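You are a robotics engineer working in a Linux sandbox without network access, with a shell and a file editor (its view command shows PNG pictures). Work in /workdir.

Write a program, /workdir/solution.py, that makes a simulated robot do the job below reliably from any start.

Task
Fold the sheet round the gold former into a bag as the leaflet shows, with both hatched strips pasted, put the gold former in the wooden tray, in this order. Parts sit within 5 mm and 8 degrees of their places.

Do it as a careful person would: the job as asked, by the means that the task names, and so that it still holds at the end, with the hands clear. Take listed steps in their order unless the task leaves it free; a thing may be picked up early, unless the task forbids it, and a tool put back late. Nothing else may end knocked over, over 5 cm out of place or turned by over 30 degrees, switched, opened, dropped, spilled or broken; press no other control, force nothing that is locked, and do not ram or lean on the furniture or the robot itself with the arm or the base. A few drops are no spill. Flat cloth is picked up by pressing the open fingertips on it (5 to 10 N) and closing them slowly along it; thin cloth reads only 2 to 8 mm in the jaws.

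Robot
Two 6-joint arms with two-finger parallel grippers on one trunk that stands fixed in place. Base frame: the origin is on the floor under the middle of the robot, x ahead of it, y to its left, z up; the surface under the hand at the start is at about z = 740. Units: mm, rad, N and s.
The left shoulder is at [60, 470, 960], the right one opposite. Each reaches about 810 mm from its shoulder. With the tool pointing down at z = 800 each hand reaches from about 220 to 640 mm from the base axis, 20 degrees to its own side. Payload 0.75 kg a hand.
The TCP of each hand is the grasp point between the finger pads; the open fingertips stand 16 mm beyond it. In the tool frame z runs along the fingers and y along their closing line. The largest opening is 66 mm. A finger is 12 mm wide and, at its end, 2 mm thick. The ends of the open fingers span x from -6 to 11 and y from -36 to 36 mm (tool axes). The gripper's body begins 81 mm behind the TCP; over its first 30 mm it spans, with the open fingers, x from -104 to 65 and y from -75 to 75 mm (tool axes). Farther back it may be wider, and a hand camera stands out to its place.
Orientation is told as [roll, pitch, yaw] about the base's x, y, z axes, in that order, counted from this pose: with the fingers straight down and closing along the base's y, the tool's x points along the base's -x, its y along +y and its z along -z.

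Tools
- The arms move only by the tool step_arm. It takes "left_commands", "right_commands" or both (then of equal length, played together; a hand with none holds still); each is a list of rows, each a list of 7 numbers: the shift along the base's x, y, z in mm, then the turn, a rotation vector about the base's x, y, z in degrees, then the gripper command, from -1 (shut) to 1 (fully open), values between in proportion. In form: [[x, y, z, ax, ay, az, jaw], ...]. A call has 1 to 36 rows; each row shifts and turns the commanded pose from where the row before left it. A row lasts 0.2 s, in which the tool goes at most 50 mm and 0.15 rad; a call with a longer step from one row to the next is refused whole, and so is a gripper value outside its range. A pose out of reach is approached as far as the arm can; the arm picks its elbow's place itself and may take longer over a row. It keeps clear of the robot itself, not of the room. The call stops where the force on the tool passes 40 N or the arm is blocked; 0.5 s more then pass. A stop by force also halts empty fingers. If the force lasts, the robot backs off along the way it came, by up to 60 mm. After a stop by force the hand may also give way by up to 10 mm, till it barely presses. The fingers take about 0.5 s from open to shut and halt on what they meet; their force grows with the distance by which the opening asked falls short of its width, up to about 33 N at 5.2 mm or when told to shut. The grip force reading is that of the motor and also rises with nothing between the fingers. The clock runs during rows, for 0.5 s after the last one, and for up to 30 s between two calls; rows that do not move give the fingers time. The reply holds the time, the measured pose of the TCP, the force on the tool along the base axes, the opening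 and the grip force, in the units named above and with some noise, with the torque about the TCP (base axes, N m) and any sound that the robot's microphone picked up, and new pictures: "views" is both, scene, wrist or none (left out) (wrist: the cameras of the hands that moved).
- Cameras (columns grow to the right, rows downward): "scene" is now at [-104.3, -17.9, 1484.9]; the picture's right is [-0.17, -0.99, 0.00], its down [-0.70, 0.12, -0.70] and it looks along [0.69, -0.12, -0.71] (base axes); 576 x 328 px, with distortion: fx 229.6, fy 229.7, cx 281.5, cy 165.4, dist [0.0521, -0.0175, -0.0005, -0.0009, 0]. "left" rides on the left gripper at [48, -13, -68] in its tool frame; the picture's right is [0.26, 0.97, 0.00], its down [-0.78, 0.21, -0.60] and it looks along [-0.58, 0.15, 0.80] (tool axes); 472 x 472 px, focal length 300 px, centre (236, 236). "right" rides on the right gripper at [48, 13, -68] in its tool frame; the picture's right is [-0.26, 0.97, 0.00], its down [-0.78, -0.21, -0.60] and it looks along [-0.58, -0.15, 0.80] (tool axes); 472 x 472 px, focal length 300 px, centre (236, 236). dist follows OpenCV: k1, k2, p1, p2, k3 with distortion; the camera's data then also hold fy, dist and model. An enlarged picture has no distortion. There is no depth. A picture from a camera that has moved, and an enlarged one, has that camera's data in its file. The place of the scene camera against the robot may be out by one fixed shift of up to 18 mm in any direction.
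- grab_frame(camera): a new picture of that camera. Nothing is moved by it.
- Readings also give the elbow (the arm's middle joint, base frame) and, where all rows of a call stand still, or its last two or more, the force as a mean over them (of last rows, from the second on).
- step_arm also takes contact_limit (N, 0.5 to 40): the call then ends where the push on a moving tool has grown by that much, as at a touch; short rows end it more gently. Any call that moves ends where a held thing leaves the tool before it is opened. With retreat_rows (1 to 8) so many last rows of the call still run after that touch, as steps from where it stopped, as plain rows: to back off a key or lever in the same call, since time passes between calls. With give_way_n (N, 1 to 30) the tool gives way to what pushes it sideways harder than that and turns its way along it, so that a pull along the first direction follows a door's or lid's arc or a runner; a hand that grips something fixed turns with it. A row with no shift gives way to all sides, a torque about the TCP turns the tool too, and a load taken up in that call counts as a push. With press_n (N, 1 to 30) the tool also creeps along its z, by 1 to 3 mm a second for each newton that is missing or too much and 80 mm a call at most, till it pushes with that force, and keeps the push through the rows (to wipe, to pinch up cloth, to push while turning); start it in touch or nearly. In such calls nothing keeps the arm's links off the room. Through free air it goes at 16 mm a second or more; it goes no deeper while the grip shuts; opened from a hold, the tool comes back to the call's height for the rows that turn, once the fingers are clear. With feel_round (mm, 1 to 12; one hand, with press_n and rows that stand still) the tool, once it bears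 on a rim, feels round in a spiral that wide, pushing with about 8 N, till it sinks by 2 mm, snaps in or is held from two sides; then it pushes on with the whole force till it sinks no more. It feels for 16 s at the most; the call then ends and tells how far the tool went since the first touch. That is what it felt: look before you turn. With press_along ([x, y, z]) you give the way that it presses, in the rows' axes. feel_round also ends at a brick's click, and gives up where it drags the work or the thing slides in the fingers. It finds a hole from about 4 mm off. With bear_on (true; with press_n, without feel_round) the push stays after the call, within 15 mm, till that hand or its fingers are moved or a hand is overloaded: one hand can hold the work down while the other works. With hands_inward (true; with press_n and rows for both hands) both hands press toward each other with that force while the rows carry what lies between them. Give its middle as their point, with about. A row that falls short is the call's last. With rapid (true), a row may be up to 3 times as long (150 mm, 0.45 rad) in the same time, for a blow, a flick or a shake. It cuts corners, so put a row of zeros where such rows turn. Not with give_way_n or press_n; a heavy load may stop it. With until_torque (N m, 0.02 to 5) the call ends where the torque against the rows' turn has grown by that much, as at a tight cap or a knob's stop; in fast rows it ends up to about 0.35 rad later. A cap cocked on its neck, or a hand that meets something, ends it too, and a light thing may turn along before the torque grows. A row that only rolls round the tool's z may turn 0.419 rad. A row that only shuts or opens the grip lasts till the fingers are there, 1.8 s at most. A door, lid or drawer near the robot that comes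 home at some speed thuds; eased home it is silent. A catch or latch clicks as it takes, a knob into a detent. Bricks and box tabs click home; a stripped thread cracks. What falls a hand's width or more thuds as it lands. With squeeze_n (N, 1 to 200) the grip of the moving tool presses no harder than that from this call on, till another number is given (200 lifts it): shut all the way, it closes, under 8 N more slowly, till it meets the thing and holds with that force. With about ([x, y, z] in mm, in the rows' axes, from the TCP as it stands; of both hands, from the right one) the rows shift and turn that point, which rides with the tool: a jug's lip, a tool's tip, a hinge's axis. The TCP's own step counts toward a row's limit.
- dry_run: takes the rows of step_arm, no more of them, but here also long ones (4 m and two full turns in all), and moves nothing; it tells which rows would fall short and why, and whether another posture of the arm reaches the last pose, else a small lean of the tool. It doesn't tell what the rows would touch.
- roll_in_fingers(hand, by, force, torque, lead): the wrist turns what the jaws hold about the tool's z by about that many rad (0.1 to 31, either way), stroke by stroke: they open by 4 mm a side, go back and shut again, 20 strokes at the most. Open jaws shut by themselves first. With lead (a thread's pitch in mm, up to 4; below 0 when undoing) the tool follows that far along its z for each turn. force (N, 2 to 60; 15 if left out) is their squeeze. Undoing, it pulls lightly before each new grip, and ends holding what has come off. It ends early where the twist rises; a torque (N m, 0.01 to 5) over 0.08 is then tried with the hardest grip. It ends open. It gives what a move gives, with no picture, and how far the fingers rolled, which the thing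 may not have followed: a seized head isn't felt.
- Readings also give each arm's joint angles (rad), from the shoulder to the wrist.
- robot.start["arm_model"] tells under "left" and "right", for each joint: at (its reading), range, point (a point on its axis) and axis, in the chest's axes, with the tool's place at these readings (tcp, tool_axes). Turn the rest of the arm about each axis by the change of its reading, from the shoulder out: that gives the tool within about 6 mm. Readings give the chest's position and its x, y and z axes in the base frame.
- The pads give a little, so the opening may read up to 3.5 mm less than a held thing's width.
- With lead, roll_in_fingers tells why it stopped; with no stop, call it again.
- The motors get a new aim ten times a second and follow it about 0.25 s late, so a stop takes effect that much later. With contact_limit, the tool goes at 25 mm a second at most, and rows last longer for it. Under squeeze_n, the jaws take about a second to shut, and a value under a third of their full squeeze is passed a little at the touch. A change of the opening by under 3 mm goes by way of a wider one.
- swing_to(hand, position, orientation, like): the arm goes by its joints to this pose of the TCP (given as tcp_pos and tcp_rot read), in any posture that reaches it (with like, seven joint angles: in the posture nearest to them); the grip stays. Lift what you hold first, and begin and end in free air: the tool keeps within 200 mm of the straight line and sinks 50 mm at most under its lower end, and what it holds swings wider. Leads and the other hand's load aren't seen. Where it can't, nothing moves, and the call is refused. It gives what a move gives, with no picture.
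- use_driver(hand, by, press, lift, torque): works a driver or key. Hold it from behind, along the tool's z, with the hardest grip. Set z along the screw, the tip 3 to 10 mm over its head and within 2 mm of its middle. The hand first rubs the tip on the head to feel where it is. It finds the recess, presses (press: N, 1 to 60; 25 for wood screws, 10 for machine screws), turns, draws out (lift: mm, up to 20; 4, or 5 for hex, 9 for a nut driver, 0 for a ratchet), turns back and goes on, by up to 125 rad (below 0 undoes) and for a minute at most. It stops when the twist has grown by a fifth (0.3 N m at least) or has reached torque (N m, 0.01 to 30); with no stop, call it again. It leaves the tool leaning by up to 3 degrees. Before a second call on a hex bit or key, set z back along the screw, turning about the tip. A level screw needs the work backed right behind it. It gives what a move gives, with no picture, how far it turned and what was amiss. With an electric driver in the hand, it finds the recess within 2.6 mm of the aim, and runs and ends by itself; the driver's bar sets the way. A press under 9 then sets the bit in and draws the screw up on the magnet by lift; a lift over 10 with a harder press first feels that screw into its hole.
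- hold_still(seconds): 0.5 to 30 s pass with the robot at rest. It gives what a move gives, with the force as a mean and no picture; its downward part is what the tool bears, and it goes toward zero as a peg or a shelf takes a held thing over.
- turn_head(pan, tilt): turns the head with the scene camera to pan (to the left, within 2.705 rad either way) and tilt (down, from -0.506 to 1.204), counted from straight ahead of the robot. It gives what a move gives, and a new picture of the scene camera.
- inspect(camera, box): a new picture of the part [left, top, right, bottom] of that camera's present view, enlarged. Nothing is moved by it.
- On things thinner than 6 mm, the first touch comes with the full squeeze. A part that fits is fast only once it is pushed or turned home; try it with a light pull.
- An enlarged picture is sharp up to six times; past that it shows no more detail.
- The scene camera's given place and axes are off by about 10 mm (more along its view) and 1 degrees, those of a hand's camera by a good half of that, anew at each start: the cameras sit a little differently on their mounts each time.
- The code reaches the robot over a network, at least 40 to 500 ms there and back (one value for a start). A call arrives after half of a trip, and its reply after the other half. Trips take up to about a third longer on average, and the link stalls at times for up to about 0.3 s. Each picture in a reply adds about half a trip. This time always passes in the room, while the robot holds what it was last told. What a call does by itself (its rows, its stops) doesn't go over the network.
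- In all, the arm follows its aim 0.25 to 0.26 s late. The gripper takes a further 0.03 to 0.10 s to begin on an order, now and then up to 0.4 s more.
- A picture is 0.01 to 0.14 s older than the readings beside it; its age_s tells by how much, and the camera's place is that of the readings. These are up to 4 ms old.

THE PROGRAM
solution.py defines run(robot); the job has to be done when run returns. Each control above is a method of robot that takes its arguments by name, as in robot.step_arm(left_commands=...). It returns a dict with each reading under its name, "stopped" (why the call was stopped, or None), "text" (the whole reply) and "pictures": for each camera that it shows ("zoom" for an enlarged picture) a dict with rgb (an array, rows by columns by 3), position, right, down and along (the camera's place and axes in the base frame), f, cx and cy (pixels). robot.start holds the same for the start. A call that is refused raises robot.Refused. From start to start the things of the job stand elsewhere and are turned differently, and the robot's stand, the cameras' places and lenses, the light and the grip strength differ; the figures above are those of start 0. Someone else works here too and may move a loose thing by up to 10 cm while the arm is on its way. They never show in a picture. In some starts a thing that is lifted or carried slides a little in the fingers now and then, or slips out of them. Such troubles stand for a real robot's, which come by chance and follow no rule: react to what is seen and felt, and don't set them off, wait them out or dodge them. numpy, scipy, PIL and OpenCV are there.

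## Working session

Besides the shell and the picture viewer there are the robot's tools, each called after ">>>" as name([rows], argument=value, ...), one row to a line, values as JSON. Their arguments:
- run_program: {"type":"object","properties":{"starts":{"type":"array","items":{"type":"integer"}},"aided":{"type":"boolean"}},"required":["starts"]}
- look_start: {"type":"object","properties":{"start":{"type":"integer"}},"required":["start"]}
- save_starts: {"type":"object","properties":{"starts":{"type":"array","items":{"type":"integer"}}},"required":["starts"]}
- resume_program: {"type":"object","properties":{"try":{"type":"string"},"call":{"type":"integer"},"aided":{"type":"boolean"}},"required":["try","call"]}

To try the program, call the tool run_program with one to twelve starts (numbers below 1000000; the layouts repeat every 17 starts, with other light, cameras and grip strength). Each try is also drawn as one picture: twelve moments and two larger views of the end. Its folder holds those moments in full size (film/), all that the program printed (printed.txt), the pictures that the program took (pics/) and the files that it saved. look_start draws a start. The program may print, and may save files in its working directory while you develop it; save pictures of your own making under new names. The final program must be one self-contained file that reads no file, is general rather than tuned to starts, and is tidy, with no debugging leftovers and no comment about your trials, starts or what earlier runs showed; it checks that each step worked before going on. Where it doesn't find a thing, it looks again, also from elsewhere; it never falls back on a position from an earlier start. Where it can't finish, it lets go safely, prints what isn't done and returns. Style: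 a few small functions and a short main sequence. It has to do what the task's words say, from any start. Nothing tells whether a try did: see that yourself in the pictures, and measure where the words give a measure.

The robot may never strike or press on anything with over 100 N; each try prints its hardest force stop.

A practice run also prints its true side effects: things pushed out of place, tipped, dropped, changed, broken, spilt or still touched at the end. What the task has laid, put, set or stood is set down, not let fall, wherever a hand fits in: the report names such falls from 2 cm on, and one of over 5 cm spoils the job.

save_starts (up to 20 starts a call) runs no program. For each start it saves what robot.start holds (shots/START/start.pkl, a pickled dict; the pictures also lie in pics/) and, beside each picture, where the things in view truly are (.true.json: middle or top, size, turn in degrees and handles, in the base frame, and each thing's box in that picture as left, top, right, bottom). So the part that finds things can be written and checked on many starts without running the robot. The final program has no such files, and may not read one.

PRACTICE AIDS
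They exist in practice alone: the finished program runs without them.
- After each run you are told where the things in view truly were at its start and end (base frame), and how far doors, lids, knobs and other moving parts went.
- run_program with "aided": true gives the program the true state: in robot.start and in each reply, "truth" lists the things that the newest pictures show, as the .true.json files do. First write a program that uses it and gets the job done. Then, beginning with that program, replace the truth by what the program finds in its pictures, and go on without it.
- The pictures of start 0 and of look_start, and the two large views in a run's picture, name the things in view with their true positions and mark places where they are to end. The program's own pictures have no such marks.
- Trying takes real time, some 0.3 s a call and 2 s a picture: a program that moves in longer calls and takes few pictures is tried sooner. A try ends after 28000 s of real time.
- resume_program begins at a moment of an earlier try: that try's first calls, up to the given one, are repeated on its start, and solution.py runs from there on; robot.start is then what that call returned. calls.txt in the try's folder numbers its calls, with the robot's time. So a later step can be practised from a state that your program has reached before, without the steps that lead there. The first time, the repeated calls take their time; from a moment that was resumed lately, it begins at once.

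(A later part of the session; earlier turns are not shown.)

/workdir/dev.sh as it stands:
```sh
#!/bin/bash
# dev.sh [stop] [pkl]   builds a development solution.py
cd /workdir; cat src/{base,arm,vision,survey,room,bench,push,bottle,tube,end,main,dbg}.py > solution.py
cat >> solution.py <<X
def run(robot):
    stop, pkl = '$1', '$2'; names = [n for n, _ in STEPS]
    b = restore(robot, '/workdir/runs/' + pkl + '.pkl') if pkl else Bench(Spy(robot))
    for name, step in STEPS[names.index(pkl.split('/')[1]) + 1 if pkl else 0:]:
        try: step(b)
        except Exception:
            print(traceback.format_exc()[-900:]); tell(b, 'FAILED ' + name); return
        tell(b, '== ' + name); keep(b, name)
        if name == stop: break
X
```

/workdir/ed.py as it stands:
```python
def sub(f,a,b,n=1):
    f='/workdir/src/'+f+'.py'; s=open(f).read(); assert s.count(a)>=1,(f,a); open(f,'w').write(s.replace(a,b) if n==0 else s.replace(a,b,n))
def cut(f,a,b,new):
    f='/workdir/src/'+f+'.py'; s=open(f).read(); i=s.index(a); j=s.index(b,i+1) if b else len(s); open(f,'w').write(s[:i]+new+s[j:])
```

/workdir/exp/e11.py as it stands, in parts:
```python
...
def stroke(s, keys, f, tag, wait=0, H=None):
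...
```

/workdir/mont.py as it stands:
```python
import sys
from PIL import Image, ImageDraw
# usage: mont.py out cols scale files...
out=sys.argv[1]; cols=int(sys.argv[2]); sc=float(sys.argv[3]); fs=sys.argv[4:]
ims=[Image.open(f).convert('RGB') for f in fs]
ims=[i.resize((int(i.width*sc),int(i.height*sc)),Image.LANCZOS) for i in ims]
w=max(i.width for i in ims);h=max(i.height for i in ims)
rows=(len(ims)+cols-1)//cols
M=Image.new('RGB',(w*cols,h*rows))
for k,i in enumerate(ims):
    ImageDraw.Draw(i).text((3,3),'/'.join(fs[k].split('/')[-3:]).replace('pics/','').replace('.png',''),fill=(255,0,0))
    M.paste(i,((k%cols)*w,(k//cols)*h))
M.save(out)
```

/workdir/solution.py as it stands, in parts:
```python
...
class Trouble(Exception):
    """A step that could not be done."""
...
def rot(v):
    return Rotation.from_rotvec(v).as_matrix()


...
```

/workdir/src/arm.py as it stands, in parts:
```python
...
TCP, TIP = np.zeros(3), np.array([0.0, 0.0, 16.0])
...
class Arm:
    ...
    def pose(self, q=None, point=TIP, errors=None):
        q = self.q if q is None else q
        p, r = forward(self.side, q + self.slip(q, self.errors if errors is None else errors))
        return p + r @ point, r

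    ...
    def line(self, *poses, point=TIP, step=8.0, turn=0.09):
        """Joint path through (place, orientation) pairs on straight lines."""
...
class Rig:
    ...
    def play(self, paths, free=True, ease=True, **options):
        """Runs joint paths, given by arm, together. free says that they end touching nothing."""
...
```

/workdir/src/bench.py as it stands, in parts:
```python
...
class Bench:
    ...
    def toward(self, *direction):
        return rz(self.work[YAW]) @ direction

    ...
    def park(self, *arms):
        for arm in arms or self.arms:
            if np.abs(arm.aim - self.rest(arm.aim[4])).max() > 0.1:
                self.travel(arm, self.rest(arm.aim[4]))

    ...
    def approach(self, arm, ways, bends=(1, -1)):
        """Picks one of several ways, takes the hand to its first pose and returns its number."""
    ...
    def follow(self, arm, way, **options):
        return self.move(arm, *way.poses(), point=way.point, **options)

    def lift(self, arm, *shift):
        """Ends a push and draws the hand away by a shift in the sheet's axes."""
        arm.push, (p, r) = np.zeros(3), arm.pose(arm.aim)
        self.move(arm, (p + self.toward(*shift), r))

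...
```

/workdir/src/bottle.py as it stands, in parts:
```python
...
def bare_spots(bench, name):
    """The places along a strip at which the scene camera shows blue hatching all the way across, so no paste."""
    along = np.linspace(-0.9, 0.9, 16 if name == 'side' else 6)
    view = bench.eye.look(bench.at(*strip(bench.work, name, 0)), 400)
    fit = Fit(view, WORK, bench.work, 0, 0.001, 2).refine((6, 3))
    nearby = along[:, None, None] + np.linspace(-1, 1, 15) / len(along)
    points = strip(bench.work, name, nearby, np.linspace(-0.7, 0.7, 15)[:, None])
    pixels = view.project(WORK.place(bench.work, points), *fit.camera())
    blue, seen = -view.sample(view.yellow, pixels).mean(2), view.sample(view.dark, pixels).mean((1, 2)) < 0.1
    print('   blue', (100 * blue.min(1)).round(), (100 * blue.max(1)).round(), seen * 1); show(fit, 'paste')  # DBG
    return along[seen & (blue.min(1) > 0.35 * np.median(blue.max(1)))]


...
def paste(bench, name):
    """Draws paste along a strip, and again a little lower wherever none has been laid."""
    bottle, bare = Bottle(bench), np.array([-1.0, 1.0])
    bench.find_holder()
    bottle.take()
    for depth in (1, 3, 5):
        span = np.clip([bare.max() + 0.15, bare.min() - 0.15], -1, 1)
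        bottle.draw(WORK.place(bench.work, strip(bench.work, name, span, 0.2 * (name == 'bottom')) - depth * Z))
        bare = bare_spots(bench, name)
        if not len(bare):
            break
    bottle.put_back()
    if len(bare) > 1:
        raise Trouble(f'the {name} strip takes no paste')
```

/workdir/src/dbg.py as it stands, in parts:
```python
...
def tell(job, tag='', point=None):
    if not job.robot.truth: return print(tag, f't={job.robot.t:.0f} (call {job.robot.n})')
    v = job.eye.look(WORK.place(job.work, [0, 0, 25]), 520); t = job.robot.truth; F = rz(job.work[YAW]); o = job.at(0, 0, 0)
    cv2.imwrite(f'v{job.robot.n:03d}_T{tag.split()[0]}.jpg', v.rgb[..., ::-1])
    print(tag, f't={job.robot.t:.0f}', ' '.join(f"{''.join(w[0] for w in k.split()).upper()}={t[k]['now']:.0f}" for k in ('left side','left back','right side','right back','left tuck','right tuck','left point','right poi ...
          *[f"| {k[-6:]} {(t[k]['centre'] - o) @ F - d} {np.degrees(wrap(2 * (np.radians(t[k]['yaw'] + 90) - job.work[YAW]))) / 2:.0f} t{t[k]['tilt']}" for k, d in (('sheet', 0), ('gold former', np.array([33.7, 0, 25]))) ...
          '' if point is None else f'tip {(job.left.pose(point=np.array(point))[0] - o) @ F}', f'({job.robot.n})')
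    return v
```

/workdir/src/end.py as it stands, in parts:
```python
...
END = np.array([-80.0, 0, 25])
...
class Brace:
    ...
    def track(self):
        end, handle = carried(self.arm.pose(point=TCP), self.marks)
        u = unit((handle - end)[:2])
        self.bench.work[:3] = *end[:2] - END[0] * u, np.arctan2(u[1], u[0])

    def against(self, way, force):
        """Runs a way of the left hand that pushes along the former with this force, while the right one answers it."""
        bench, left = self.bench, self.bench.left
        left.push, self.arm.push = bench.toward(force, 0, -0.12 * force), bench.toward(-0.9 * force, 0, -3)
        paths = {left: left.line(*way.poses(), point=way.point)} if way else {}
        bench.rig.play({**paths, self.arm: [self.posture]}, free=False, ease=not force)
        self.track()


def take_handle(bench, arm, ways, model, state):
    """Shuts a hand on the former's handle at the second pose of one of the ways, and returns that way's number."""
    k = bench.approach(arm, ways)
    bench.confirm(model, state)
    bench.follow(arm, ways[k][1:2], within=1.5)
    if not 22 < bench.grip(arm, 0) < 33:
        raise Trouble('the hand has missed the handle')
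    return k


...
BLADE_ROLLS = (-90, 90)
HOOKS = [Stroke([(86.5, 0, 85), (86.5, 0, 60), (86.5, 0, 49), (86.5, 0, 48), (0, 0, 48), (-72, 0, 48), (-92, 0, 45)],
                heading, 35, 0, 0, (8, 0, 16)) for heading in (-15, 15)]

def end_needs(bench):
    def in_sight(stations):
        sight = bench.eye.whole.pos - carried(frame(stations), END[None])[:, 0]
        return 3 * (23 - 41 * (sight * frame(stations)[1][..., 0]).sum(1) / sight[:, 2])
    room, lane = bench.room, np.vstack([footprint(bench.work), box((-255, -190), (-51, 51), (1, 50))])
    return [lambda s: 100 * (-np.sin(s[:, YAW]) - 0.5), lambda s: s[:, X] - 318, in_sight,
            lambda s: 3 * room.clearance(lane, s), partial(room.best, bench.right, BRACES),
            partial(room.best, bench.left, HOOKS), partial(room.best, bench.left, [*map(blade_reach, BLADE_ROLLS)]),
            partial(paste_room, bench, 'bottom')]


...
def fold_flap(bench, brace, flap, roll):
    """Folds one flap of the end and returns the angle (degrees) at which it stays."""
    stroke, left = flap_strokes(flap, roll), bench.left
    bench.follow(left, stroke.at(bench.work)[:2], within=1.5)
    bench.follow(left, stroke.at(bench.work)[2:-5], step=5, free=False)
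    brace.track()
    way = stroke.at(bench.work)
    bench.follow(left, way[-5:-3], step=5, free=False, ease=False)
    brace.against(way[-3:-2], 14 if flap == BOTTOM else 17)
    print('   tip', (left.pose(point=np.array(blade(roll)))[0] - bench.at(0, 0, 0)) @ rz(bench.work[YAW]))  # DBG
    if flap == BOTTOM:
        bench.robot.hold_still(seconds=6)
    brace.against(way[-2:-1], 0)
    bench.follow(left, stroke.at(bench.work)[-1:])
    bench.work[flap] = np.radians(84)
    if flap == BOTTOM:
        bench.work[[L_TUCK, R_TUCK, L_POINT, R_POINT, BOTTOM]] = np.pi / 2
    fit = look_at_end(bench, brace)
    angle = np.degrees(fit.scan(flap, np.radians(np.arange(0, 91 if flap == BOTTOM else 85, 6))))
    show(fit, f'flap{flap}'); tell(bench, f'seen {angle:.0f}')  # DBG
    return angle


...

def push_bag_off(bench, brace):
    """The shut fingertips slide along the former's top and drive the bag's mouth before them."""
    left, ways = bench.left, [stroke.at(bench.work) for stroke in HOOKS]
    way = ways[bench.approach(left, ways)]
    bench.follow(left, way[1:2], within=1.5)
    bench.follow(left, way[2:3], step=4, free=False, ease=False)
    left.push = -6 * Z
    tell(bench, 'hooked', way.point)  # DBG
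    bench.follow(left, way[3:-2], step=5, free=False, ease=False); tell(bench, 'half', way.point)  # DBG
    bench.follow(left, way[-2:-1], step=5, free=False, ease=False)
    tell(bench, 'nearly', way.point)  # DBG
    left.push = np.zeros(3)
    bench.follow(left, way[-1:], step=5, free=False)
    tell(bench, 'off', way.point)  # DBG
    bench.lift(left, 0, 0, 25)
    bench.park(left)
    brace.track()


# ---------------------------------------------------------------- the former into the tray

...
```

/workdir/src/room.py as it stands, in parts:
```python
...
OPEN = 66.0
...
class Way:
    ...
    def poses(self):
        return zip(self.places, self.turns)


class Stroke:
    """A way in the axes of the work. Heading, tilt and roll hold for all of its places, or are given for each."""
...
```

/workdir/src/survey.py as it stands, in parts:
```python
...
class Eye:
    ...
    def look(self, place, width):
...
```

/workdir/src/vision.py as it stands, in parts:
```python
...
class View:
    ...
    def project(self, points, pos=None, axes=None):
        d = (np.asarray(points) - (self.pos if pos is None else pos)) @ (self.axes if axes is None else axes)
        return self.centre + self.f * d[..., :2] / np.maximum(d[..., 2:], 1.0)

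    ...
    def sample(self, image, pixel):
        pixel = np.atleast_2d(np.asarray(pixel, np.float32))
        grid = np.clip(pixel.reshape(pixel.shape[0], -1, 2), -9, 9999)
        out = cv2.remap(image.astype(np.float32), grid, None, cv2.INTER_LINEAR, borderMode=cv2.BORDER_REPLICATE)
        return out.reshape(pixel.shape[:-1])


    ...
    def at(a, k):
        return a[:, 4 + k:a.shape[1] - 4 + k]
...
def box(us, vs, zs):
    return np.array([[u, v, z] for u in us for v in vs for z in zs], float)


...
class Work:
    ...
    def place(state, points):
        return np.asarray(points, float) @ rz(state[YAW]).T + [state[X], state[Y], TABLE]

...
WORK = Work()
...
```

```bash
cd /workdir
cat > e.py <<'EOF'
from ed import *
cut('end','HOOKS = [','def end_needs','''

def hooks(mouth=81.5):
    """One finger of the open hand comes down on the former behind the bag's mouth; the other stays above the bag."""
    u = min(mouth + 5, 88)
    places = [(u - 25, -30, 85), (u, -30, 60), (u, -30, 48), (u - 8, -30, 48), (-68, -30, 48), (-95, -30, 48)]
    return [Stroke(places, heading, tilt, -12, OPEN, (8, -33.4, 16)) for heading, tilt in ((80, 45), (72, 38))]


''')
sub('end','bench.left, HOOKS','bench.left, hooks()')
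cut('end','    def against(','def take_handle','''    def against(self, way, force, down=0.0, **options):
        """Runs a way of the left hand that pushes along the former with this force, while the right one answers it."""
        bench, left = self.bench, self.bench.left
        left.push, self.arm.push = bench.toward(force, 0, -down), bench.toward(-0.9 * force, 0, -3)
        paths = {left: left.line(*way.poses(), point=way.point, **options)} if way else {}
        bench.rig.play({**paths, self.arm: [self.posture]}, free=False, ease=not (force or down))
        self.track()


''')
sub('end','14 if flap == BOTTOM else 17)','14 if flap == BOTTOM else 17, down=2)')
cut('end','def push_bag_off','# ---------------------------------------------------------------- the former into','''def find_mouth(bench):
    """How far along the former its top is still covered by the bag."""
    view, u = bench.eye.look(bench.at(0, 0, 25), 400), np.arange(-77, 92)
    pixels = view.project(WORK.place(bench.work, box(u, (-30, 0, 30), (50,)).reshape(-1, 3, 3)))
    paper = 1 - 2 * view.sample(view.gold, pixels) - view.sample(view.dark, pixels)
    print('   mouth', u[np.cumsum(paper.mean(1)).argmax()])  # DBG
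    return u[np.cumsum(paper.mean(1)).argmax()]


def push_bag_off(bench, brace):
    """A fingertip slides along the former's top and drives the bag's mouth before it."""
    left = bench.left
    for _ in range(5):
        mouth = find_mouth(bench)
        if mouth < -72:
            return bench.park(left)
        ways = [stroke.at(bench.work) for stroke in hooks(mouth)]
        way = ways[bench.approach(left, ways)]
        bench.follow(left, way[1:2], within=1.5)
        bench.follow(left, way[2:3], step=4, free=False, ease=False)
        brace.against(way[2:3], 0, down=4)
        tell(bench, 'hooked', way.point)  # DBG
        brace.against(way[3:4], -6, down=4, step=2)
        tell(bench, 'begun', way.point)  # DBG
        brace.against(way[4:5], -7, down=4, step=6)
        tell(bench, 'nearly', way.point)  # DBG
        brace.against(way[5:], 0, step=6)
        tell(bench, 'off', way.point)  # DBG
        bench.lift(left, 8, 0, 40)
    raise Trouble('the bag does not come off the former')


''')
sub('bottle',"along = np.linspace(-0.9, 0.9, 16 if name == 'side' else 6)","along = np.linspace(-0.88, 0.88, 16) if name == 'side' else np.linspace(-0.7, 0.7, 5)")
sub('bottle',"span = np.clip([bare.max() + 0.15, bare.min() - 0.15], -1, 1)","span = np.clip([bare.max() + 0.3, bare.min() - 0.4], -1.04 if name == 'side' else -1.12, 1)")
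EOF
python e.py; ./dev.sh; python plan1.py 4 11 13 | cut -c1-100 & python plan1.py 8 16 12| cut -c1-100; wait
```

```text
8 [ 408.  120. -163.] ok  -> [ 408.  120. -163.] room 8 1s
       ok 2x5(19) 6x5(15) -> [ 378.  100. -105.] room 12 1s
16 [377. 256.  89.] ok 0x12(12) 2x9(-10) 6x5(-1) -> [358. 173. 172.] room 17 2s
       ok 2x11(32) 6x3(34) -> [365. 104. 256.] room 20 1s
12 [ 371.  152. -125.] ok 5x3(8) 3x8(17) -> [ 383.   83. -192.] room 11 2s
       ok 2x10(32) 6x7(28) -> [338.  24. -89.] room 15 1s
4 [348. 166.  -4.] ok 2x2(11) -> [346. 176.  10.] room 9 1s
       ok 5x8(17) 3x5(6) -> [374. 137. -70.] room 4 2s
11 [330. 203.  -7.] ok 6x3(12) -> [331. 172.  13.] room 9 1s
       ok 5x9(-1) 3x6(-3) -> [371. 128. -77.] room 8 1s
13 [ 439.  254. -151.] ok 3x6(8) 4x3(6) 7x10(17) -> [ 364.  222. -186.] room 9 3s
       ok 6x3(38) 2x10(8) 6x2(9) -> [398. 197. -98.] room 13 2s
```

```bash
cd /workdir && ./dev.sh "" 050_start2/closed
```

```text
(no output)
```

>>> resume_program(try="050_start2", call=235, aided=true)

```text
start 2: the program ran to its end; ended at 666 s after 13 calls; force stops 1, the hardest at 40 N; side effects: bg former is still touched; picture: runs/051_start2/film.png
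truly, at the start (base frame, mm): white scored sheet middle [440.0, 115.0, 740.0], turned 129.0 degrees; gold former middle [415.0, 93.0, 765.0], turned 129.0 degrees; tray top [557.0, -287.0, 745.0], turned -103.0 degrees; white scored sheet right back flap middle [358.0, 214.0, 760.0], turned to 6.4 degrees (shut 90.0, open 0.0); white scored sheet right side flap middle [392.0, 172.0, 746.0], turned to 11.4 degrees (shut 90.0, open 0.0); white scored sheet right point flap middle [434.0, 274.0, 759.0], turned to -0.0 degrees (shut 90.0, open 0.0); paste bottle middle [480.0, 330.0, 821.0], turned -90.0 degrees; white scored sheet right tuck flap middle [464.0, 231.0, 746.0], turned to -0.0 degrees (shut 90.0, open 0.0); white scored sheet left side flap middle [487.0, 56.0, 745.0], turned to 11.4 degrees (shut 90.0, open 0.0); white scored sheet bottom flap middle [520.0, 180.0, 748.0], turned to 19.9 degrees (shut 90.0, open 0.0); white scored sheet left back flap middle [521.0, 15.0, 760.0], turned to 6.4 degrees (shut 90.0, open 0.0); white scored sheet left tuck flap middle [559.0, 116.0, 745.0], turned to -0.0 degrees (shut 90.0, open 0.0); white scored sheet left point flap middle [595.0, 78.0, 759.0], turned to -0.0 degrees (shut 90.0, open 0.0); wooden tray middle [557.0, -287.0, 750.0], turned -103.0 degrees
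truly, at the end (base frame, mm): white scored sheet middle [373.0, 166.0, 751.0], turned 175.0 degrees; gold former middle [359.0, 8.0, 774.0], turned 175.0 degrees; white scored sheet right back flap middle [354.0, 167.0, 802.0], turned to 90.9 degrees (shut 90.0, open 0.0); white scored sheet left back flap middle [391.0, 163.0, 800.0], turned to 89.2 degrees (shut 90.0, open 0.0); white scored sheet right side flap middle [323.0, 169.0, 776.0], turned to 90.0 degrees (shut 90.0, open 0.0); white scored sheet left side flap middle [422.0, 160.0, 776.0], turned to 91.6 degrees (shut 90.0, open 0.0); white scored sheet right point flap middle [358.0, 248.0, 786.0], turned to 90.0 degrees (shut 90.0, open 0.0); white scored sheet right tuck flap middle [344.0, 248.0, 777.0], turned to 89.2 degrees (shut 90.0, open 0.0); white scored sheet bottom flap middle [380.0, 247.0, 773.0], turned to 90.5 degrees (shut 90.0, open 0.0); white scored sheet left point flap middle [400.0, 244.0, 785.0], turned to 89.9 degrees (shut 90.0, open 0.0); white scored sheet left tuck flap middle [416.0, 241.0, 775.0], turned to 89.2 degrees (shut 90.0, open 0.0); paste bottle middle [482.0, 330.0, 821.0], turned -91.0 degrees; wooden tray middle [557.0, -287.0, 750.0], turned -103.0 degrees
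truly, parts that move: white scored sheet right back flap turns from 90 (shut) to 0 (open) degrees: 6.4 at the start, 5.6 to 91 on the way, 90.9 at the end; white scored sheet right side flap turns from 90 (shut) to 0 (open) degrees: 11.4 at the start, 9.9 to 90.1 on the way, 90 at the end; white scored sheet right point flap turns from 90 (shut) to 0 (open) degrees: -0 at the start, -0 to 90.6 on the way, 90 at the end; white scored sheet right tuck flap turns from 90 (shut) to 0 (open) degrees: -0 at the start, -0 to 89.9 on the way, 89.2 at the end; white scored sheet left side flap turns from 90 (shut) to 0 (open) degrees: 11.4 at the start, 11.4 to 91.7 on the way, 91.6 at the end; white scored sheet bottom flap turns from 90 (shut) to 0 (open) degrees: 19.9 at the start, 16.4 to 90.5 on the way, 90.5 at the end; white scored sheet left back flap turns from 90 (shut) to 0 (open) degrees: 6.4 at the start, 6.4 to 89.3 on the way, 89.2 at the end; white scored sheet left tuck flap turns from 90 (shut) to 0 (open) degrees: -0 at the start, -0 to 89.8 on the way, 89.2 at the end
   mouth 82
hooked t=654 LS=92 LB=89 RS=90 RB=91 LT=89 RT=89 LP=90 RP=90 B=90 | sheet [-4.8 -2.   0. ] 1 t0 | former [-5.3 -3.1  0. ] 1 t0 tip [ 86.9 -29.4  51.4] (242)
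begun t=656 LS=92 LB=89 RS=90 RB=91 LT=89 RT=89 LP=90 RP=90 B=90 | sheet [-4.9 -2.3  1. ] 0 t0 | former [-5.5 -2.3  0. ] 0 t0 tip [ 79.6 -29.8  51.6] (244)
nearly t=663 LS=92 LB=89 RS=90 RB=91 LT=89 RT=89 LP=90 RP=90 B=90 | sheet [-129.9    4.     1. ] -2 t1 | former [-5.8 -0.5  2. ] -1 t0 tip [-46.5 -26.1  52.6] (246)
STOPPED 247 stopped in row 8 (left hand): the force on the tool passed its limit at 40 N (the readings are from after the stop); the commanded pose is now the measured one
Traceback (most recent call last):
  File "solution.py", line 1766, in run
    try: step(b)
         ~~~~^^^
  File "solution.py", line 1684, in strip_bag
    push_bag_off(bench, bench.brace)
    ~~~~~~~~~~~~^^^^^^^^^^^^^^^^^^^^
  File "solution.py", line 1610, in push_bag_off
    brace.against(way[5:], 0, step=6)
    ~~~~~~~~~~~~~^^^^^^^^^^^^^^^^^^^^
  File "solution.py", line 1485, in against
    bench.rig.play({**paths, self.arm: [self.posture]}, free=False, ease=not (force or down))
    ~~~~~~~~~~~~~~^^^^^^^^^^^^^^^^^^^^^^^^^^^^^^^^^^^^^^^^^^^^^^^^^^^^^^^^^^^^^^^^^^^^^^^^^^^
  File "solution.py", line 259, in play
    raise Trouble(reply['stopped'])
<run_path>.Trouble: stopped in row 8 (left hand): the force on the tool passed its limit at 40 N (the readings are from after the stop); the commanded pose is now the measured one

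FAILED off t=666 LS=92 LB=89 RS=90 RB=91 LT=89 RT=89 LP=90 RP=90 B=90 | sheet [-140.5   -1.8   11. ] -1 t0 | former [-16.6  -4.3  10. ] -1 t0  (248)
```

```bash
cd /workdir; python mont.py m.png 2 1 runs/051_start2/v*_T*.jpg
```

```text
(no output)
```

View /workdir/m.png

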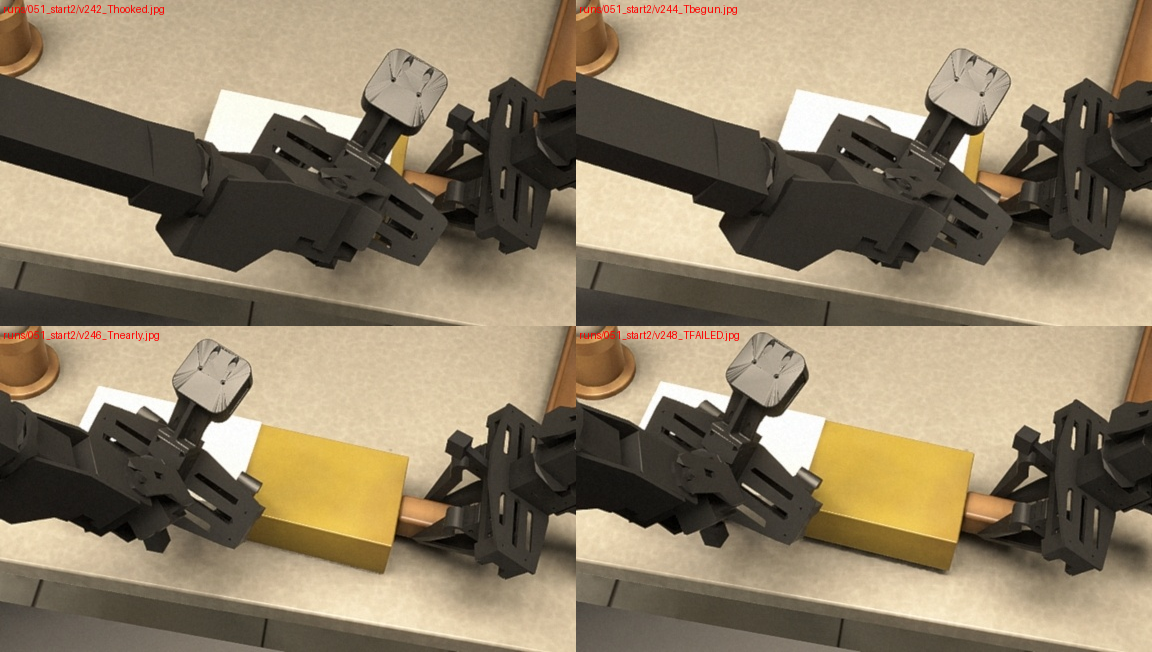

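```bash
cd /workdir && cat > e.py <<'EOF'
from ed import *
cut('end','def hooks(','def end_needs','''def hooks(start, end, v):
    """One finger of the open hand comes down on the former behind the bag's mouth; the other stays above the bag."""
    keys = (start - 12, 78), (start, 60), (start, 48), (max(end, -72), 48), (end, 48), (end + 6, 48), (end + 6, 62)
    places = [(u, v, z) for u, z in keys]
    return [Stroke(places, heading, tilt, -12, OPEN, (8, -33.4, 16)) for heading, tilt in ((80, 45), (72, 38))]


''')
sub('end','bench.left, hooks()','bench.left, hooks(87, -95, -30)')
cut('end','def push_bag_off','# ---------------------------------------------------------------- the former into','''def drive_mouth(bench, brace, start, end, v):
    """A fingertip slides along the former's top and drives the bag's mouth before it. Returns how far it got."""
    left, ways = bench.left, [stroke.at(bench.work) for stroke in hooks(start, end, v)]
    way = ways[bench.approach(left, ways)]
    bench.follow(left, way[1:2], within=1.5)
    bench.follow(left, way[2:3], step=4, free=False, ease=False)
    brace.against(way[2:3], 0, down=4)
    tell(bench, 'hooked', way.point)  # DBG
    brace.against(way[3:4], -6, down=4, step=5)
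    tell(bench, 'nearly', way.point)  # DBG
    reached = (left.pose(point=way.point)[0] - bench.at(0, 0, 0)) @ bench.toward(*U)
    brace.against(way[4:], 0, step=5)
    tell(bench, 'off', way.point)  # DBG
    return reached


def push_bag_off(bench, brace):
    """The push begins beside the right hand and ends on the middle line, where it does not cock the bag."""
    for _ in range(4):
        bench.park(bench.left)
        mouth = find_mouth(bench)
        if mouth < -72:
            return
        if mouth > 35:
            mouth = drive_mouth(bench, brace, min(mouth + 5, 88), 22, -30)
        if mouth <= 35:
            drive_mouth(bench, brace, mouth + 8, -95, 0)
    raise Trouble('the bag does not come off the former')


''')
EOF
python e.py; ./dev.sh "" 050_start2/closed
```

```text
(no output)
```

>>> resume_program(try="050_start2", call=235, aided=true)

```text
start 2: the program ran to its end; ended at 709 s after 33 calls; force stops 1, the hardest at 40 N; side effects: bg former is still touched; picture: runs/052_start2/film.png
truly, at the start (base frame, mm): white scored sheet middle [440.0, 115.0, 740.0], turned 129.0 degrees; gold former middle [415.0, 93.0, 765.0], turned 129.0 degrees; tray top [557.0, -287.0, 745.0], turned -103.0 degrees; white scored sheet right back flap middle [358.0, 214.0, 760.0], turned to 6.4 degrees (shut 90.0, open 0.0); white scored sheet right side flap middle [392.0, 172.0, 746.0], turned to 11.4 degrees (shut 90.0, open 0.0); white scored sheet right point flap middle [434.0, 274.0, 759.0], turned to -0.0 degrees (shut 90.0, open 0.0); paste bottle middle [480.0, 330.0, 821.0], turned -90.0 degrees; white scored sheet right tuck flap middle [464.0, 231.0, 746.0], turned to -0.0 degrees (shut 90.0, open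 0.0); white scored sheet left side flap middle [487.0, 56.0, 745.0], turned to 11.4 degrees (shut 90.0, open 0.0); white scored sheet bottom flap middle [520.0, 180.0, 748.0], turned to 19.9 degrees (shut 90.0, open 0.0); white scored sheet left back flap middle [521.0, 15.0, 760.0], turned to 6.4 degrees (shut 90.0, open 0.0); white scored sheet left tuck flap middle [559.0, 116.0, 745.0], turned to -0.0 degrees (shut 90.0, open 0.0); white scored sheet left point flap middle [595.0, 78.0, 759.0], turned to -0.0 degrees (shut 90.0, open 0.0); wooden tray middle [557.0, -287.0, 750.0], turned -103.0 degrees
truly, at the end (base frame, mm): gold former middle [357.0, 10.0, 775.0], turned 177.0 degrees; white scored sheet right back flap middle [348.0, 177.0, 800.0], turned to 90.9 degrees (shut 90.0, open 0.0); white scored sheet left back flap middle [386.0, 174.0, 798.0], turned to 89.2 degrees (shut 90.0, open 0.0); white scored sheet right side flap middle [318.0, 178.0, 774.0], turned to 90.0 degrees (shut 90.0, open 0.0); paste bottle middle [482.0, 330.0, 821.0], turned -91.0 degrees; wooden tray middle [557.0, -287.0, 750.0], turned -103.0 degrees; leaflet middle [806.0, 61.0, 873.0], turned -101.0 degrees
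truly, parts that move: white scored sheet right back flap turns from 90 (shut) to 0 (open) degrees: 6.4 at the start, 6.4 to 90.9 on the way, 90.9 at the end; white scored sheet right side flap turns from 90 (shut) to 0 (open) degrees: 11.4 at the start, 11.4 to 90 on the way, 90 at the end; white scored sheet right point flap turns from 90 (shut) to 0 (open) degrees: -0 at the start, -0 to -0 on the way, -0 at the end; white scored sheet right tuck flap turns from 90 (shut) to 0 (open) degrees: -0 at the start, -0 to -0 on the way, -0 at the end; white scored sheet left side flap turns from 90 (shut) to 0 (open) degrees: 11.4 at the start, 11.4 to 91.6 on the way, 91.6 at the end; white scored sheet bottom flap turns from 90 (shut) to 0 (open) degrees: 19.9 at the start, 19.9 to 90.5 on the way, 90.5 at the end; white scored sheet left back flap turns from 90 (shut) to 0 (open) degrees: 6.4 at the start, 6.4 to 89.2 on the way, 89.2 at the end; white scored sheet left tuck flap turns from 90 (shut) to 0 (open) degrees: -0 at the start, -0 to -0 on the way, -0 at the end
   mouth 82
hooked t=655 LS=92 LB=89 RS=90 RB=91 B=90 | sheet [-4.8 -2.   0. ] 1 t0 | former [-5.3 -3.1  0. ] 1 t0 tip [ 87.5 -29.2  51.4] (243)
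nearly t=660 LS=92 LB=89 RS=90 RB=91 B=90 | sheet [1.  4.7 0. ] 1 t0 | former [-6.2 -0.1  1. ] -1 t0 tip [ 33.1 -27.6  52.4] (245)
off t=663 LS=92 LB=89 RS=90 RB=91 B=90 | sheet [-3.   1.2  0. ] 0 t0 | former [-6.6  0.6  1. ] -2 t1 tip [ 29.3 -27.3  62. ] (247)
hooked t=671 LS=92 LB=89 RS=90 RB=91 B=90 | sheet [-3.9 -0.3  0. ] 1 t0 | former [-6.5 -0.8  1. ] -1 t1 tip [41.3 -0.3 51.8] (252)
nearly t=677 LS=92 LB=89 RS=90 RB=91 B=90 | sheet [3.8 8.2 0. ] 0 t0 | former [-6.2 -1.1  2. ] 0 t0 tip [-51.   -1.   52.4] (254)
off t=681 LS=92 LB=89 RS=90 RB=91 B=90 | sheet [11.4 10.5  0. ] -0 t0 | former [-6.5 -2.5 11. ] -0 t1 tip [-52.9  -2.9  64.2] (256)
   mouth -38
hooked t=702 LS=92 LB=89 RS=90 RB=91 B=90 | sheet [-5.2 -1.7  0. ] 1 t0 | former [-6.7 -3.   1. ] 1 t0 tip [-46.4 -12.2  51.4] (264)
nearly t=706 LS=92 LB=89 RS=90 RB=91 B=90 | sheet [ 7.3 11.1  0. ] 0 t0 | former [-7.4 -2.6  3. ] 0 t0 tip [-55.5 -13.2  54.2] (266)
STOPPED 267 stopped in row 6 (left hand): the force on the tool passed its limit at 40 N (the readings are from after the stop); the commanded pose is now the measured one
(b)
         ~~~~^^^
  File "solution.py", line 1691, in strip_bag
    push_bag_off(bench, bench.brace)
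    ~~~~~~~~~~~~^^^^^^^^^^^^^^^^^^^^
  File "solution.py", line 1619, in push_bag_off
    drive_mouth(bench, brace, mouth + 8, -95, 0)
    ~~~~~~~~~~~^^^^^^^^^^^^^^^^^^^^^^^^^^^^^^^^^
  File "solution.py", line 1604, in drive_mouth
    brace.against(way[4:], 0, step=5)
    ~~~~~~~~~~~~~^^^^^^^^^^^^^^^^^^^^
  File "solution.py", line 1485, in against
    bench.rig.play({**paths, self.arm: [self.posture]}, free=False, ease=not (force or down))
    ~~~~~~~~~~~~~~^^^^^^^^^^^^^^^^^^^^^^^^^^^^^^^^^^^^^^^^^^^^^^^^^^^^^^^^^^^^^^^^^^^^^^^^^^^
  File "solution.py", line 259, in play
    raise Trouble(reply['stopped'])
<run_path>.Trouble: stopped in row 6 (left hand): the force on the tool passed its limit at 40 N (the readings are from after the stop); the commanded pose is now the measured one

FAILED off t=708 LS=92 LB=89 RS=90 RB=91 B=90 | sheet [ 7.3 11.1  0. ] 0 t0 | former [-15.1  -6.2  10. ] 1 t1  (268)
```

```bash
cd /workdir; ls runs/052_start2/ runs/052_start2/film; python mont.py m.png 2 1 runs/052_start2/v25[46]_T*.jpg
```

```text
runs/052_start2/:
calls.txt
film
film.png
pics
printed.txt
solution.py
v243_Thooked.jpg
v245_Tnearly.jpg
v247_Toff.jpg
v252_Thooked.jpg
v254_Tnearly.jpg
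v256_Toff.jpg
v264_Thooked.jpg
v266_Tnearly.jpg
v268_TFAILED.jpg

runs/052_start2/film:
00_638s.png
01_638s.png
02_638s.png
03_677s.png
04_677s.png
05_677s.png
06_677s.png
07_677s.png
08_677s.png
09_709s.png
10_709s.png
11_709s.png
```

View /workdir/runs/052_start2/film.png

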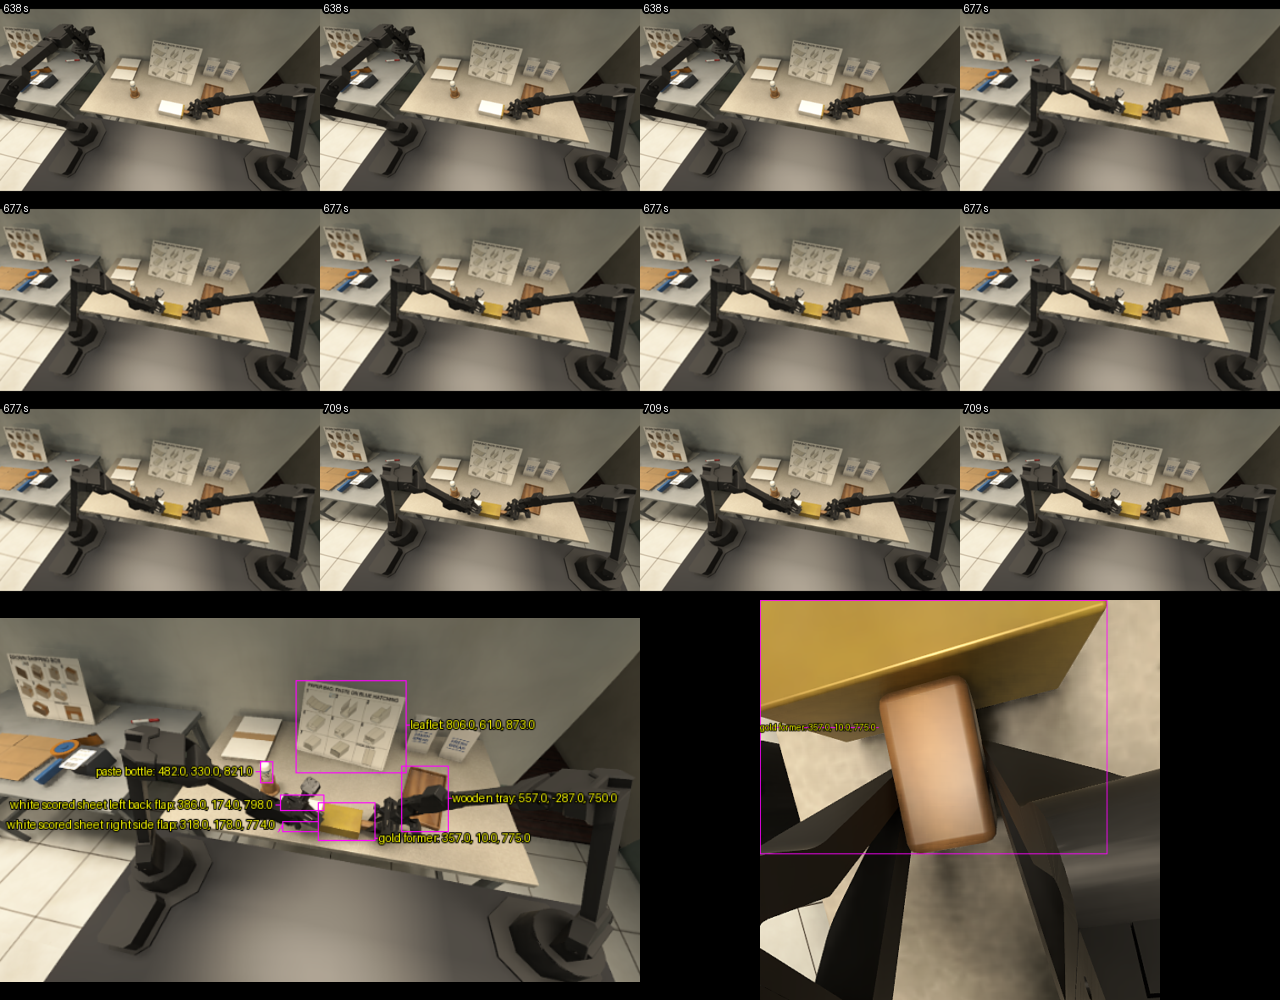

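```bash
cd /workdir && cat > e.py <<'EOF'
from ed import *
sub('end','''    def against(''','''    def tip(self, angle):
        """Raises the handle, so that the far end of the work stays down on the table."""
        (p, r), edge = self.arm.pose(self.posture, TCP), self.bench.at(END[0], 0, 0)
        turn = rot(self.bench.toward(0, -angle, 0))
        self.posture = self.arm.line((edge + turn @ (p - edge), turn @ r), point=TCP)[-1]

    def against(''')
sub('end','''    tell(bench, 'hooked', way.point)  # DBG
    brace.against(way[3:4], -6, down=4, step=5)''','''    way.places[3:, 2] += left.pose(point=way.point)[0][2] - way.places[2, 2]
    tell(bench, 'hooked', way.point)  # DBG
    brace.against(way[3:4], -7, down=3, step=5)''')
sub('end','''    for _ in range(4):
        bench.park(bench.left)''','''    brace.tip(np.radians(2))
    for _ in range(4):
        bench.park(bench.left)''')
sub('dbg',"f'({job.robot.n})')","'' if point is None else f'F {job.left.force @ F} {job.right.force @ F}', f'({job.robot.n})')")
EOF
python e.py; ./dev.sh "" 050_start2/closed
```

```text
(no output)
```

>>> resume_program(try="050_start2", call=235, aided=true)

```text
start 2: the program ran to its end; ended at 707 s after 31 calls; force stops 1, the hardest at 40 N; side effects: bg former is still touched; picture: runs/053_start2/film.png
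truly, at the start (base frame, mm): white scored sheet middle [440.0, 115.0, 740.0], turned 129.0 degrees; gold former middle [415.0, 93.0, 765.0], turned 129.0 degrees; tray top [557.0, -287.0, 745.0], turned -103.0 degrees; white scored sheet right back flap middle [358.0, 214.0, 760.0], turned to 6.4 degrees (shut 90.0, open 0.0); white scored sheet right side flap middle [392.0, 172.0, 746.0], turned to 11.4 degrees (shut 90.0, open 0.0); white scored sheet right point flap middle [434.0, 274.0, 759.0], turned to -0.0 degrees (shut 90.0, open 0.0); paste bottle middle [480.0, 330.0, 821.0], turned -90.0 degrees; white scored sheet right tuck flap middle [464.0, 231.0, 746.0], turned to -0.0 degrees (shut 90.0, open 0.0); white scored sheet left side flap middle [487.0, 56.0, 745.0], turned to 11.4 degrees (shut 90.0, open 0.0); white scored sheet bottom flap middle [520.0, 180.0, 748.0], turned to 19.9 degrees (shut 90.0, open 0.0); white scored sheet left back flap middle [521.0, 15.0, 760.0], turned to 6.4 degrees (shut 90.0, open 0.0); white scored sheet left tuck flap middle [559.0, 116.0, 745.0], turned to -0.0 degrees (shut 90.0, open 0.0); white scored sheet left point flap middle [595.0, 78.0, 759.0], turned to -0.0 degrees (shut 90.0, open 0.0); wooden tray middle [557.0, -287.0, 750.0], turned -103.0 degrees
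truly, at the end (base frame, mm): gold former middle [357.0, 6.0, 777.0], turned 177.0 degrees; white scored sheet right back flap middle [347.0, 164.0, 801.0], turned to 90.9 degrees (shut 90.0, open 0.0); white scored sheet left back flap middle [384.0, 162.0, 799.0], turned to 89.2 degrees (shut 90.0, open 0.0); white scored sheet right side flap middle [316.0, 164.0, 775.0], turned to 90.0 degrees (shut 90.0, open 0.0); paste bottle middle [482.0, 330.0, 821.0], turned -91.0 degrees; wooden tray middle [557.0, -287.0, 750.0], turned -103.0 degrees; leaflet middle [806.0, 61.0, 873.0], turned -101.0 degrees
truly, parts that move: white scored sheet right back flap turns from 90 (shut) to 0 (open) degrees: 6.4 at the start, 6.4 to 90.9 on the way, 90.9 at the end; white scored sheet right side flap turns from 90 (shut) to 0 (open) degrees: 11.4 at the start, 11.4 to 90 on the way, 90 at the end; white scored sheet right point flap turns from 90 (shut) to 0 (open) degrees: -0 at the start, -0 to -0 on the way, -0 at the end; white scored sheet right tuck flap turns from 90 (shut) to 0 (open) degrees: -0 at the start, -0 to -0 on the way, -0 at the end; white scored sheet left side flap turns from 90 (shut) to 0 (open) degrees: 11.4 at the start, 11.4 to 91.6 on the way, 91.6 at the end; white scored sheet bottom flap turns from 90 (shut) to 0 (open) degrees: 19.9 at the start, 19.9 to 90.5 on the way, 90.5 at the end; white scored sheet left back flap turns from 90 (shut) to 0 (open) degrees: 6.4 at the start, 6.4 to 89.2 on the way, 89.2 at the end; white scored sheet left tuck flap turns from 90 (shut) to 0 (open) degrees: -0 at the start, -0 to -0 on the way, -0 at the end
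   mouth 82
hooked t=656 LS=92 LB=89 RS=90 RB=91 B=90 | sheet [-4.8 -2.1  1. ] 0 t0 | former [-5.4 -2.1  0. ] 0 t0 tip [ 87.1 -29.4  51.7] F [5.2 1.  4.5] [ -0.4   1.  -10.3] (243)
nearly t=660 LS=92 LB=89 RS=90 RB=91 B=90 | sheet [1.7 3.  1. ] 0 t0 | former [-5.6 -0.6  3. ] -1 t1 tip [ 28.9 -27.5  54.6] F [20.9  5.5 -5.1] [-11.1   0.7  -2.1] (245)
off t=663 LS=92 LB=89 RS=90 RB=91 B=90 | sheet [-1.2  0.   1. ] -0 t0 | former [-5.8 -0.5  3. ] -1 t1 tip [ 29.4 -27.6  66.1] F [ 3.3  2.3 -2. ] [-0.8 -0.5 -1.5] (247)
hooked t=671 LS=92 LB=89 RS=90 RB=91 B=90 | sheet [-3.1 -1.2  1. ] 0 t0 | former [-6.8 -0.5  3. ] -1 t1 tip [35.6 -0.  54.4] F [-2.2 -0.1  4.8] [-0.8 -0.2 -2.4] (252)
nearly t=677 LS=92 LB=89 RS=90 RB=91 B=90 | sheet [ 9.8 10.3  1. ] -1 t0 | former [-6.1 -1.5  8. ] -0 t1 tip [-40.3  -1.8  57.6] F [ 33.4   4.  -10.7] [-22.7  -0.9  -1.1] (254)
off t=681 LS=92 LB=89 RS=90 RB=91 B=90 | sheet [18.4 10.3  1. ] -1 t0 | former [-6.4 -3.1 21. ] -0 t1 tip [-42.4  -2.9  72.5] F [28.6  3.2 -8.3] [-20.   -2.9   2.1] (256)
   mouth -25
hooked t=702 LS=92 LB=89 RS=90 RB=91 B=90 | sheet [-2.6 -2.5  1. ] -0 t0 | former [-7.1 -3.   6. ] 1 t1 tip [-36.1 -11.4  55. ] F [0.6 1.9 3.2] [ 1.5 -1.4 -0.8] (264)
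STOPPED 265 stopped in row 12 (left hand): the force on the tool passed its limit at 40 N (the readings are from after the stop); the commanded pose is now the measured one
  File "solution.py", line 1699, in strip_bag
    push_bag_off(bench, bench.brace)
    ~~~~~~~~~~~~^^^^^^^^^^^^^^^^^^^^
  File "solution.py", line 1627, in push_bag_off
    drive_mouth(bench, brace, mouth + 8, -95, 0)
    ~~~~~~~~~~~^^^^^^^^^^^^^^^^^^^^^^^^^^^^^^^^^
  File "solution.py", line 1608, in drive_mouth
    brace.against(way[3:4], -7, down=3, step=5)
    ~~~~~~~~~~~~~^^^^^^^^^^^^^^^^^^^^^^^^^^^^^^
  File "solution.py", line 1491, in against
    bench.rig.play({**paths, self.arm: [self.posture]}, free=False, ease=not (force or down))
    ~~~~~~~~~~~~~~^^^^^^^^^^^^^^^^^^^^^^^^^^^^^^^^^^^^^^^^^^^^^^^^^^^^^^^^^^^^^^^^^^^^^^^^^^^
  File "solution.py", line 259, in play
    raise Trouble(reply['stopped'])
<run_path>.Trouble: stopped in row 12 (left hand): the force on the tool passed its limit at 40 N (the readings are from after the stop); the commanded pose is now the measured one

FAILED off t=706 LS=92 LB=89 RS=90 RB=91 B=90 | sheet [-2.6 -2.5  1. ] -0 t0 | former [-22.9 -18.4  12. ] 2 t1   (266)
```

```bash
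cd /workdir && cat > e.py <<'EOF'
from ed import *
sub('end','''    brace.against(way[3:4], -7, down=3, step=5)
    tell(bench, 'nearly', way.point)  # DBG
''','''    a, b = way.places[2].copy(), way.places[3].copy(); a[2] = b[2]
    for k in (1,) if v else (0.5, 0.75, 1):
        way.places[3] = a + k * (b - a)
        brace.against(way[3:4], -16, down=5, step=5)
        tell(bench, 'nearly', way.point)  # DBG
''')
sub('end',"88), 22, -30)","88), 45, -30)")
sub('end',"mouth > 35","mouth > 55"); sub('end',"mouth <= 35","mouth <= 55")
sub('end',"-12, OPEN","-18, OPEN")
EOF
python e.py; ./dev.sh "" 050_start2/closed
```

```text
(no output)
```

>>> resume_program(try="050_start2", call=235, aided=true)

```text
start 2: the program ran to its end; ended at 658 s after 10 calls; force stops 1, the hardest at 40 N; side effects: bg former is still touched; picture: runs/054_start2/film.png
truly, at the start (base frame, mm): white scored sheet middle [440.0, 115.0, 740.0], turned 129.0 degrees; gold former middle [415.0, 93.0, 765.0], turned 129.0 degrees; tray top [557.0, -287.0, 745.0], turned -103.0 degrees; white scored sheet right back flap middle [358.0, 214.0, 760.0], turned to 6.4 degrees (shut 90.0, open 0.0); white scored sheet right side flap middle [392.0, 172.0, 746.0], turned to 11.4 degrees (shut 90.0, open 0.0); white scored sheet right point flap middle [434.0, 274.0, 759.0], turned to -0.0 degrees (shut 90.0, open 0.0); paste bottle middle [480.0, 330.0, 821.0], turned -90.0 degrees; white scored sheet right tuck flap middle [464.0, 231.0, 746.0], turned to -0.0 degrees (shut 90.0, open 0.0); white scored sheet left side flap middle [487.0, 56.0, 745.0], turned to 11.4 degrees (shut 90.0, open 0.0); white scored sheet bottom flap middle [520.0, 180.0, 748.0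], turned to 19.9 degrees (shut 90.0, open 0.0); white scored sheet left back flap middle [521.0, 15.0, 760.0], turned to 6.4 degrees (shut 90.0, open 0.0); white scored sheet left tuck flap middle [559.0, 116.0, 745.0], turned to -0.0 degrees (shut 90.0, open 0.0); white scored sheet left point flap middle [595.0, 78.0, 759.0], turned to -0.0 degrees (shut 90.0, open 0.0); wooden tray middle [557.0, -287.0, 750.0], turned -103.0 degrees
truly, at the end (base frame, mm): gold former middle [365.0, -2.0, 769.0], turned 172.0 degrees; white scored sheet right back flap middle [351.0, 36.0, 794.0], turned to 90.9 degrees (shut 90.0, open 0.0); white scored sheet left back flap middle [388.0, 31.0, 793.0], turned to 89.2 degrees (shut 90.0, open 0.0); white scored sheet right side flap middle [321.0, 39.0, 769.0], turned to 90.0 degrees (shut 90.0, open 0.0); white scored sheet left side flap middle [419.0, 25.0, 769.0], turned to 91.6 degrees (shut 90.0, open 0.0); white scored sheet bottom flap middle [381.0, 114.0, 763.0], turned to 90.5 degrees (shut 90.0, open 0.0); wooden tray middle [557.0, -287.0, 750.0], turned -103.0 degrees; paste bottle middle [482.0, 330.0, 821.0], turned -91.0 degrees
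truly, parts that move: white scored sheet right back flap turns from 90 (shut) to 0 (open) degrees: 6.4 at the start, 6.4 to 90.9 on the way, 90.9 at the end; white scored sheet right side flap turns from 90 (shut) to 0 (open) degrees: 11.4 at the start, 11.4 to 90 on the way, 90 at the end; white scored sheet right point flap turns from 90 (shut) to 0 (open) degrees: -0 at the start, -0 to -0 on the way, -0 at the end; white scored sheet right tuck flap turns from 90 (shut) to 0 (open) degrees: -0 at the start, -0 to -0 on the way, -0 at the end; white scored sheet left side flap turns from 90 (shut) to 0 (open) degrees: 11.4 at the start, 11.4 to 91.6 on the way, 91.6 at the end; white scored sheet bottom flap turns from 90 (shut) to 0 (open) degrees: 19.9 at the start, 19.9 to 90.5 on the way, 90.5 at the end; white scored sheet left back flap turns from 90 (shut) to 0 (open) degrees: 6.4 at the start, 6.4 to 89.2 on the way, 89.2 at the end; white scored sheet left tuck flap turns from 90 (shut) to 0 (open) degrees: -0 at the start, -0 to -0 on the way, -0 at the end
   mouth 82
hooked t=655 LS=92 LB=89 RS=90 RB=91 B=90 | sheet [-5.4 -2.6  0. ] 0 t0 | former [-6.  -2.6  0. ] 0 t0 tip [ 86.8 -27.5  51.7] F [3.8 2.6 3. ] [ -1.8  -0.4 -11.2] (243)
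STOPPED 244 stopped in row 8 (left hand): the force on the tool passed its limit at 40 N (the readings are from after the stop); the commanded pose is now the measured one
try: step(b)
         ~~~~^^^
  File "solution.py", line 1702, in strip_bag
    push_bag_off(bench, bench.brace)
    ~~~~~~~~~~~~^^^^^^^^^^^^^^^^^^^^
  File "solution.py", line 1628, in push_bag_off
    mouth = drive_mouth(bench, brace, min(mouth + 5, 88), 45, -30)
  File "solution.py", line 1611, in drive_mouth
    brace.against(way[3:4], -16, down=5, step=5)
    ~~~~~~~~~~~~~^^^^^^^^^^^^^^^^^^^^^^^^^^^^^^^
  File "solution.py", line 1491, in against
    bench.rig.play({**paths, self.arm: [self.posture]}, free=False, ease=not (force or down))
    ~~~~~~~~~~~~~~^^^^^^^^^^^^^^^^^^^^^^^^^^^^^^^^^^^^^^^^^^^^^^^^^^^^^^^^^^^^^^^^^^^^^^^^^^^
  File "solution.py", line 259, in play
    raise Trouble(reply['stopped'])
<run_path>.Trouble: stopped in row 8 (left hand): the force on the tool passed its limit at 40 N (the readings are from after the stop); the commanded pose is now the measured one

FAILED off t=658 LS=92 LB=89 RS=90 RB=91 B=90 | sheet [-5.4 -2.6  0. ] 0 t0 | former [-18.4  -8.7   4. ] -3 t2   (245)
```

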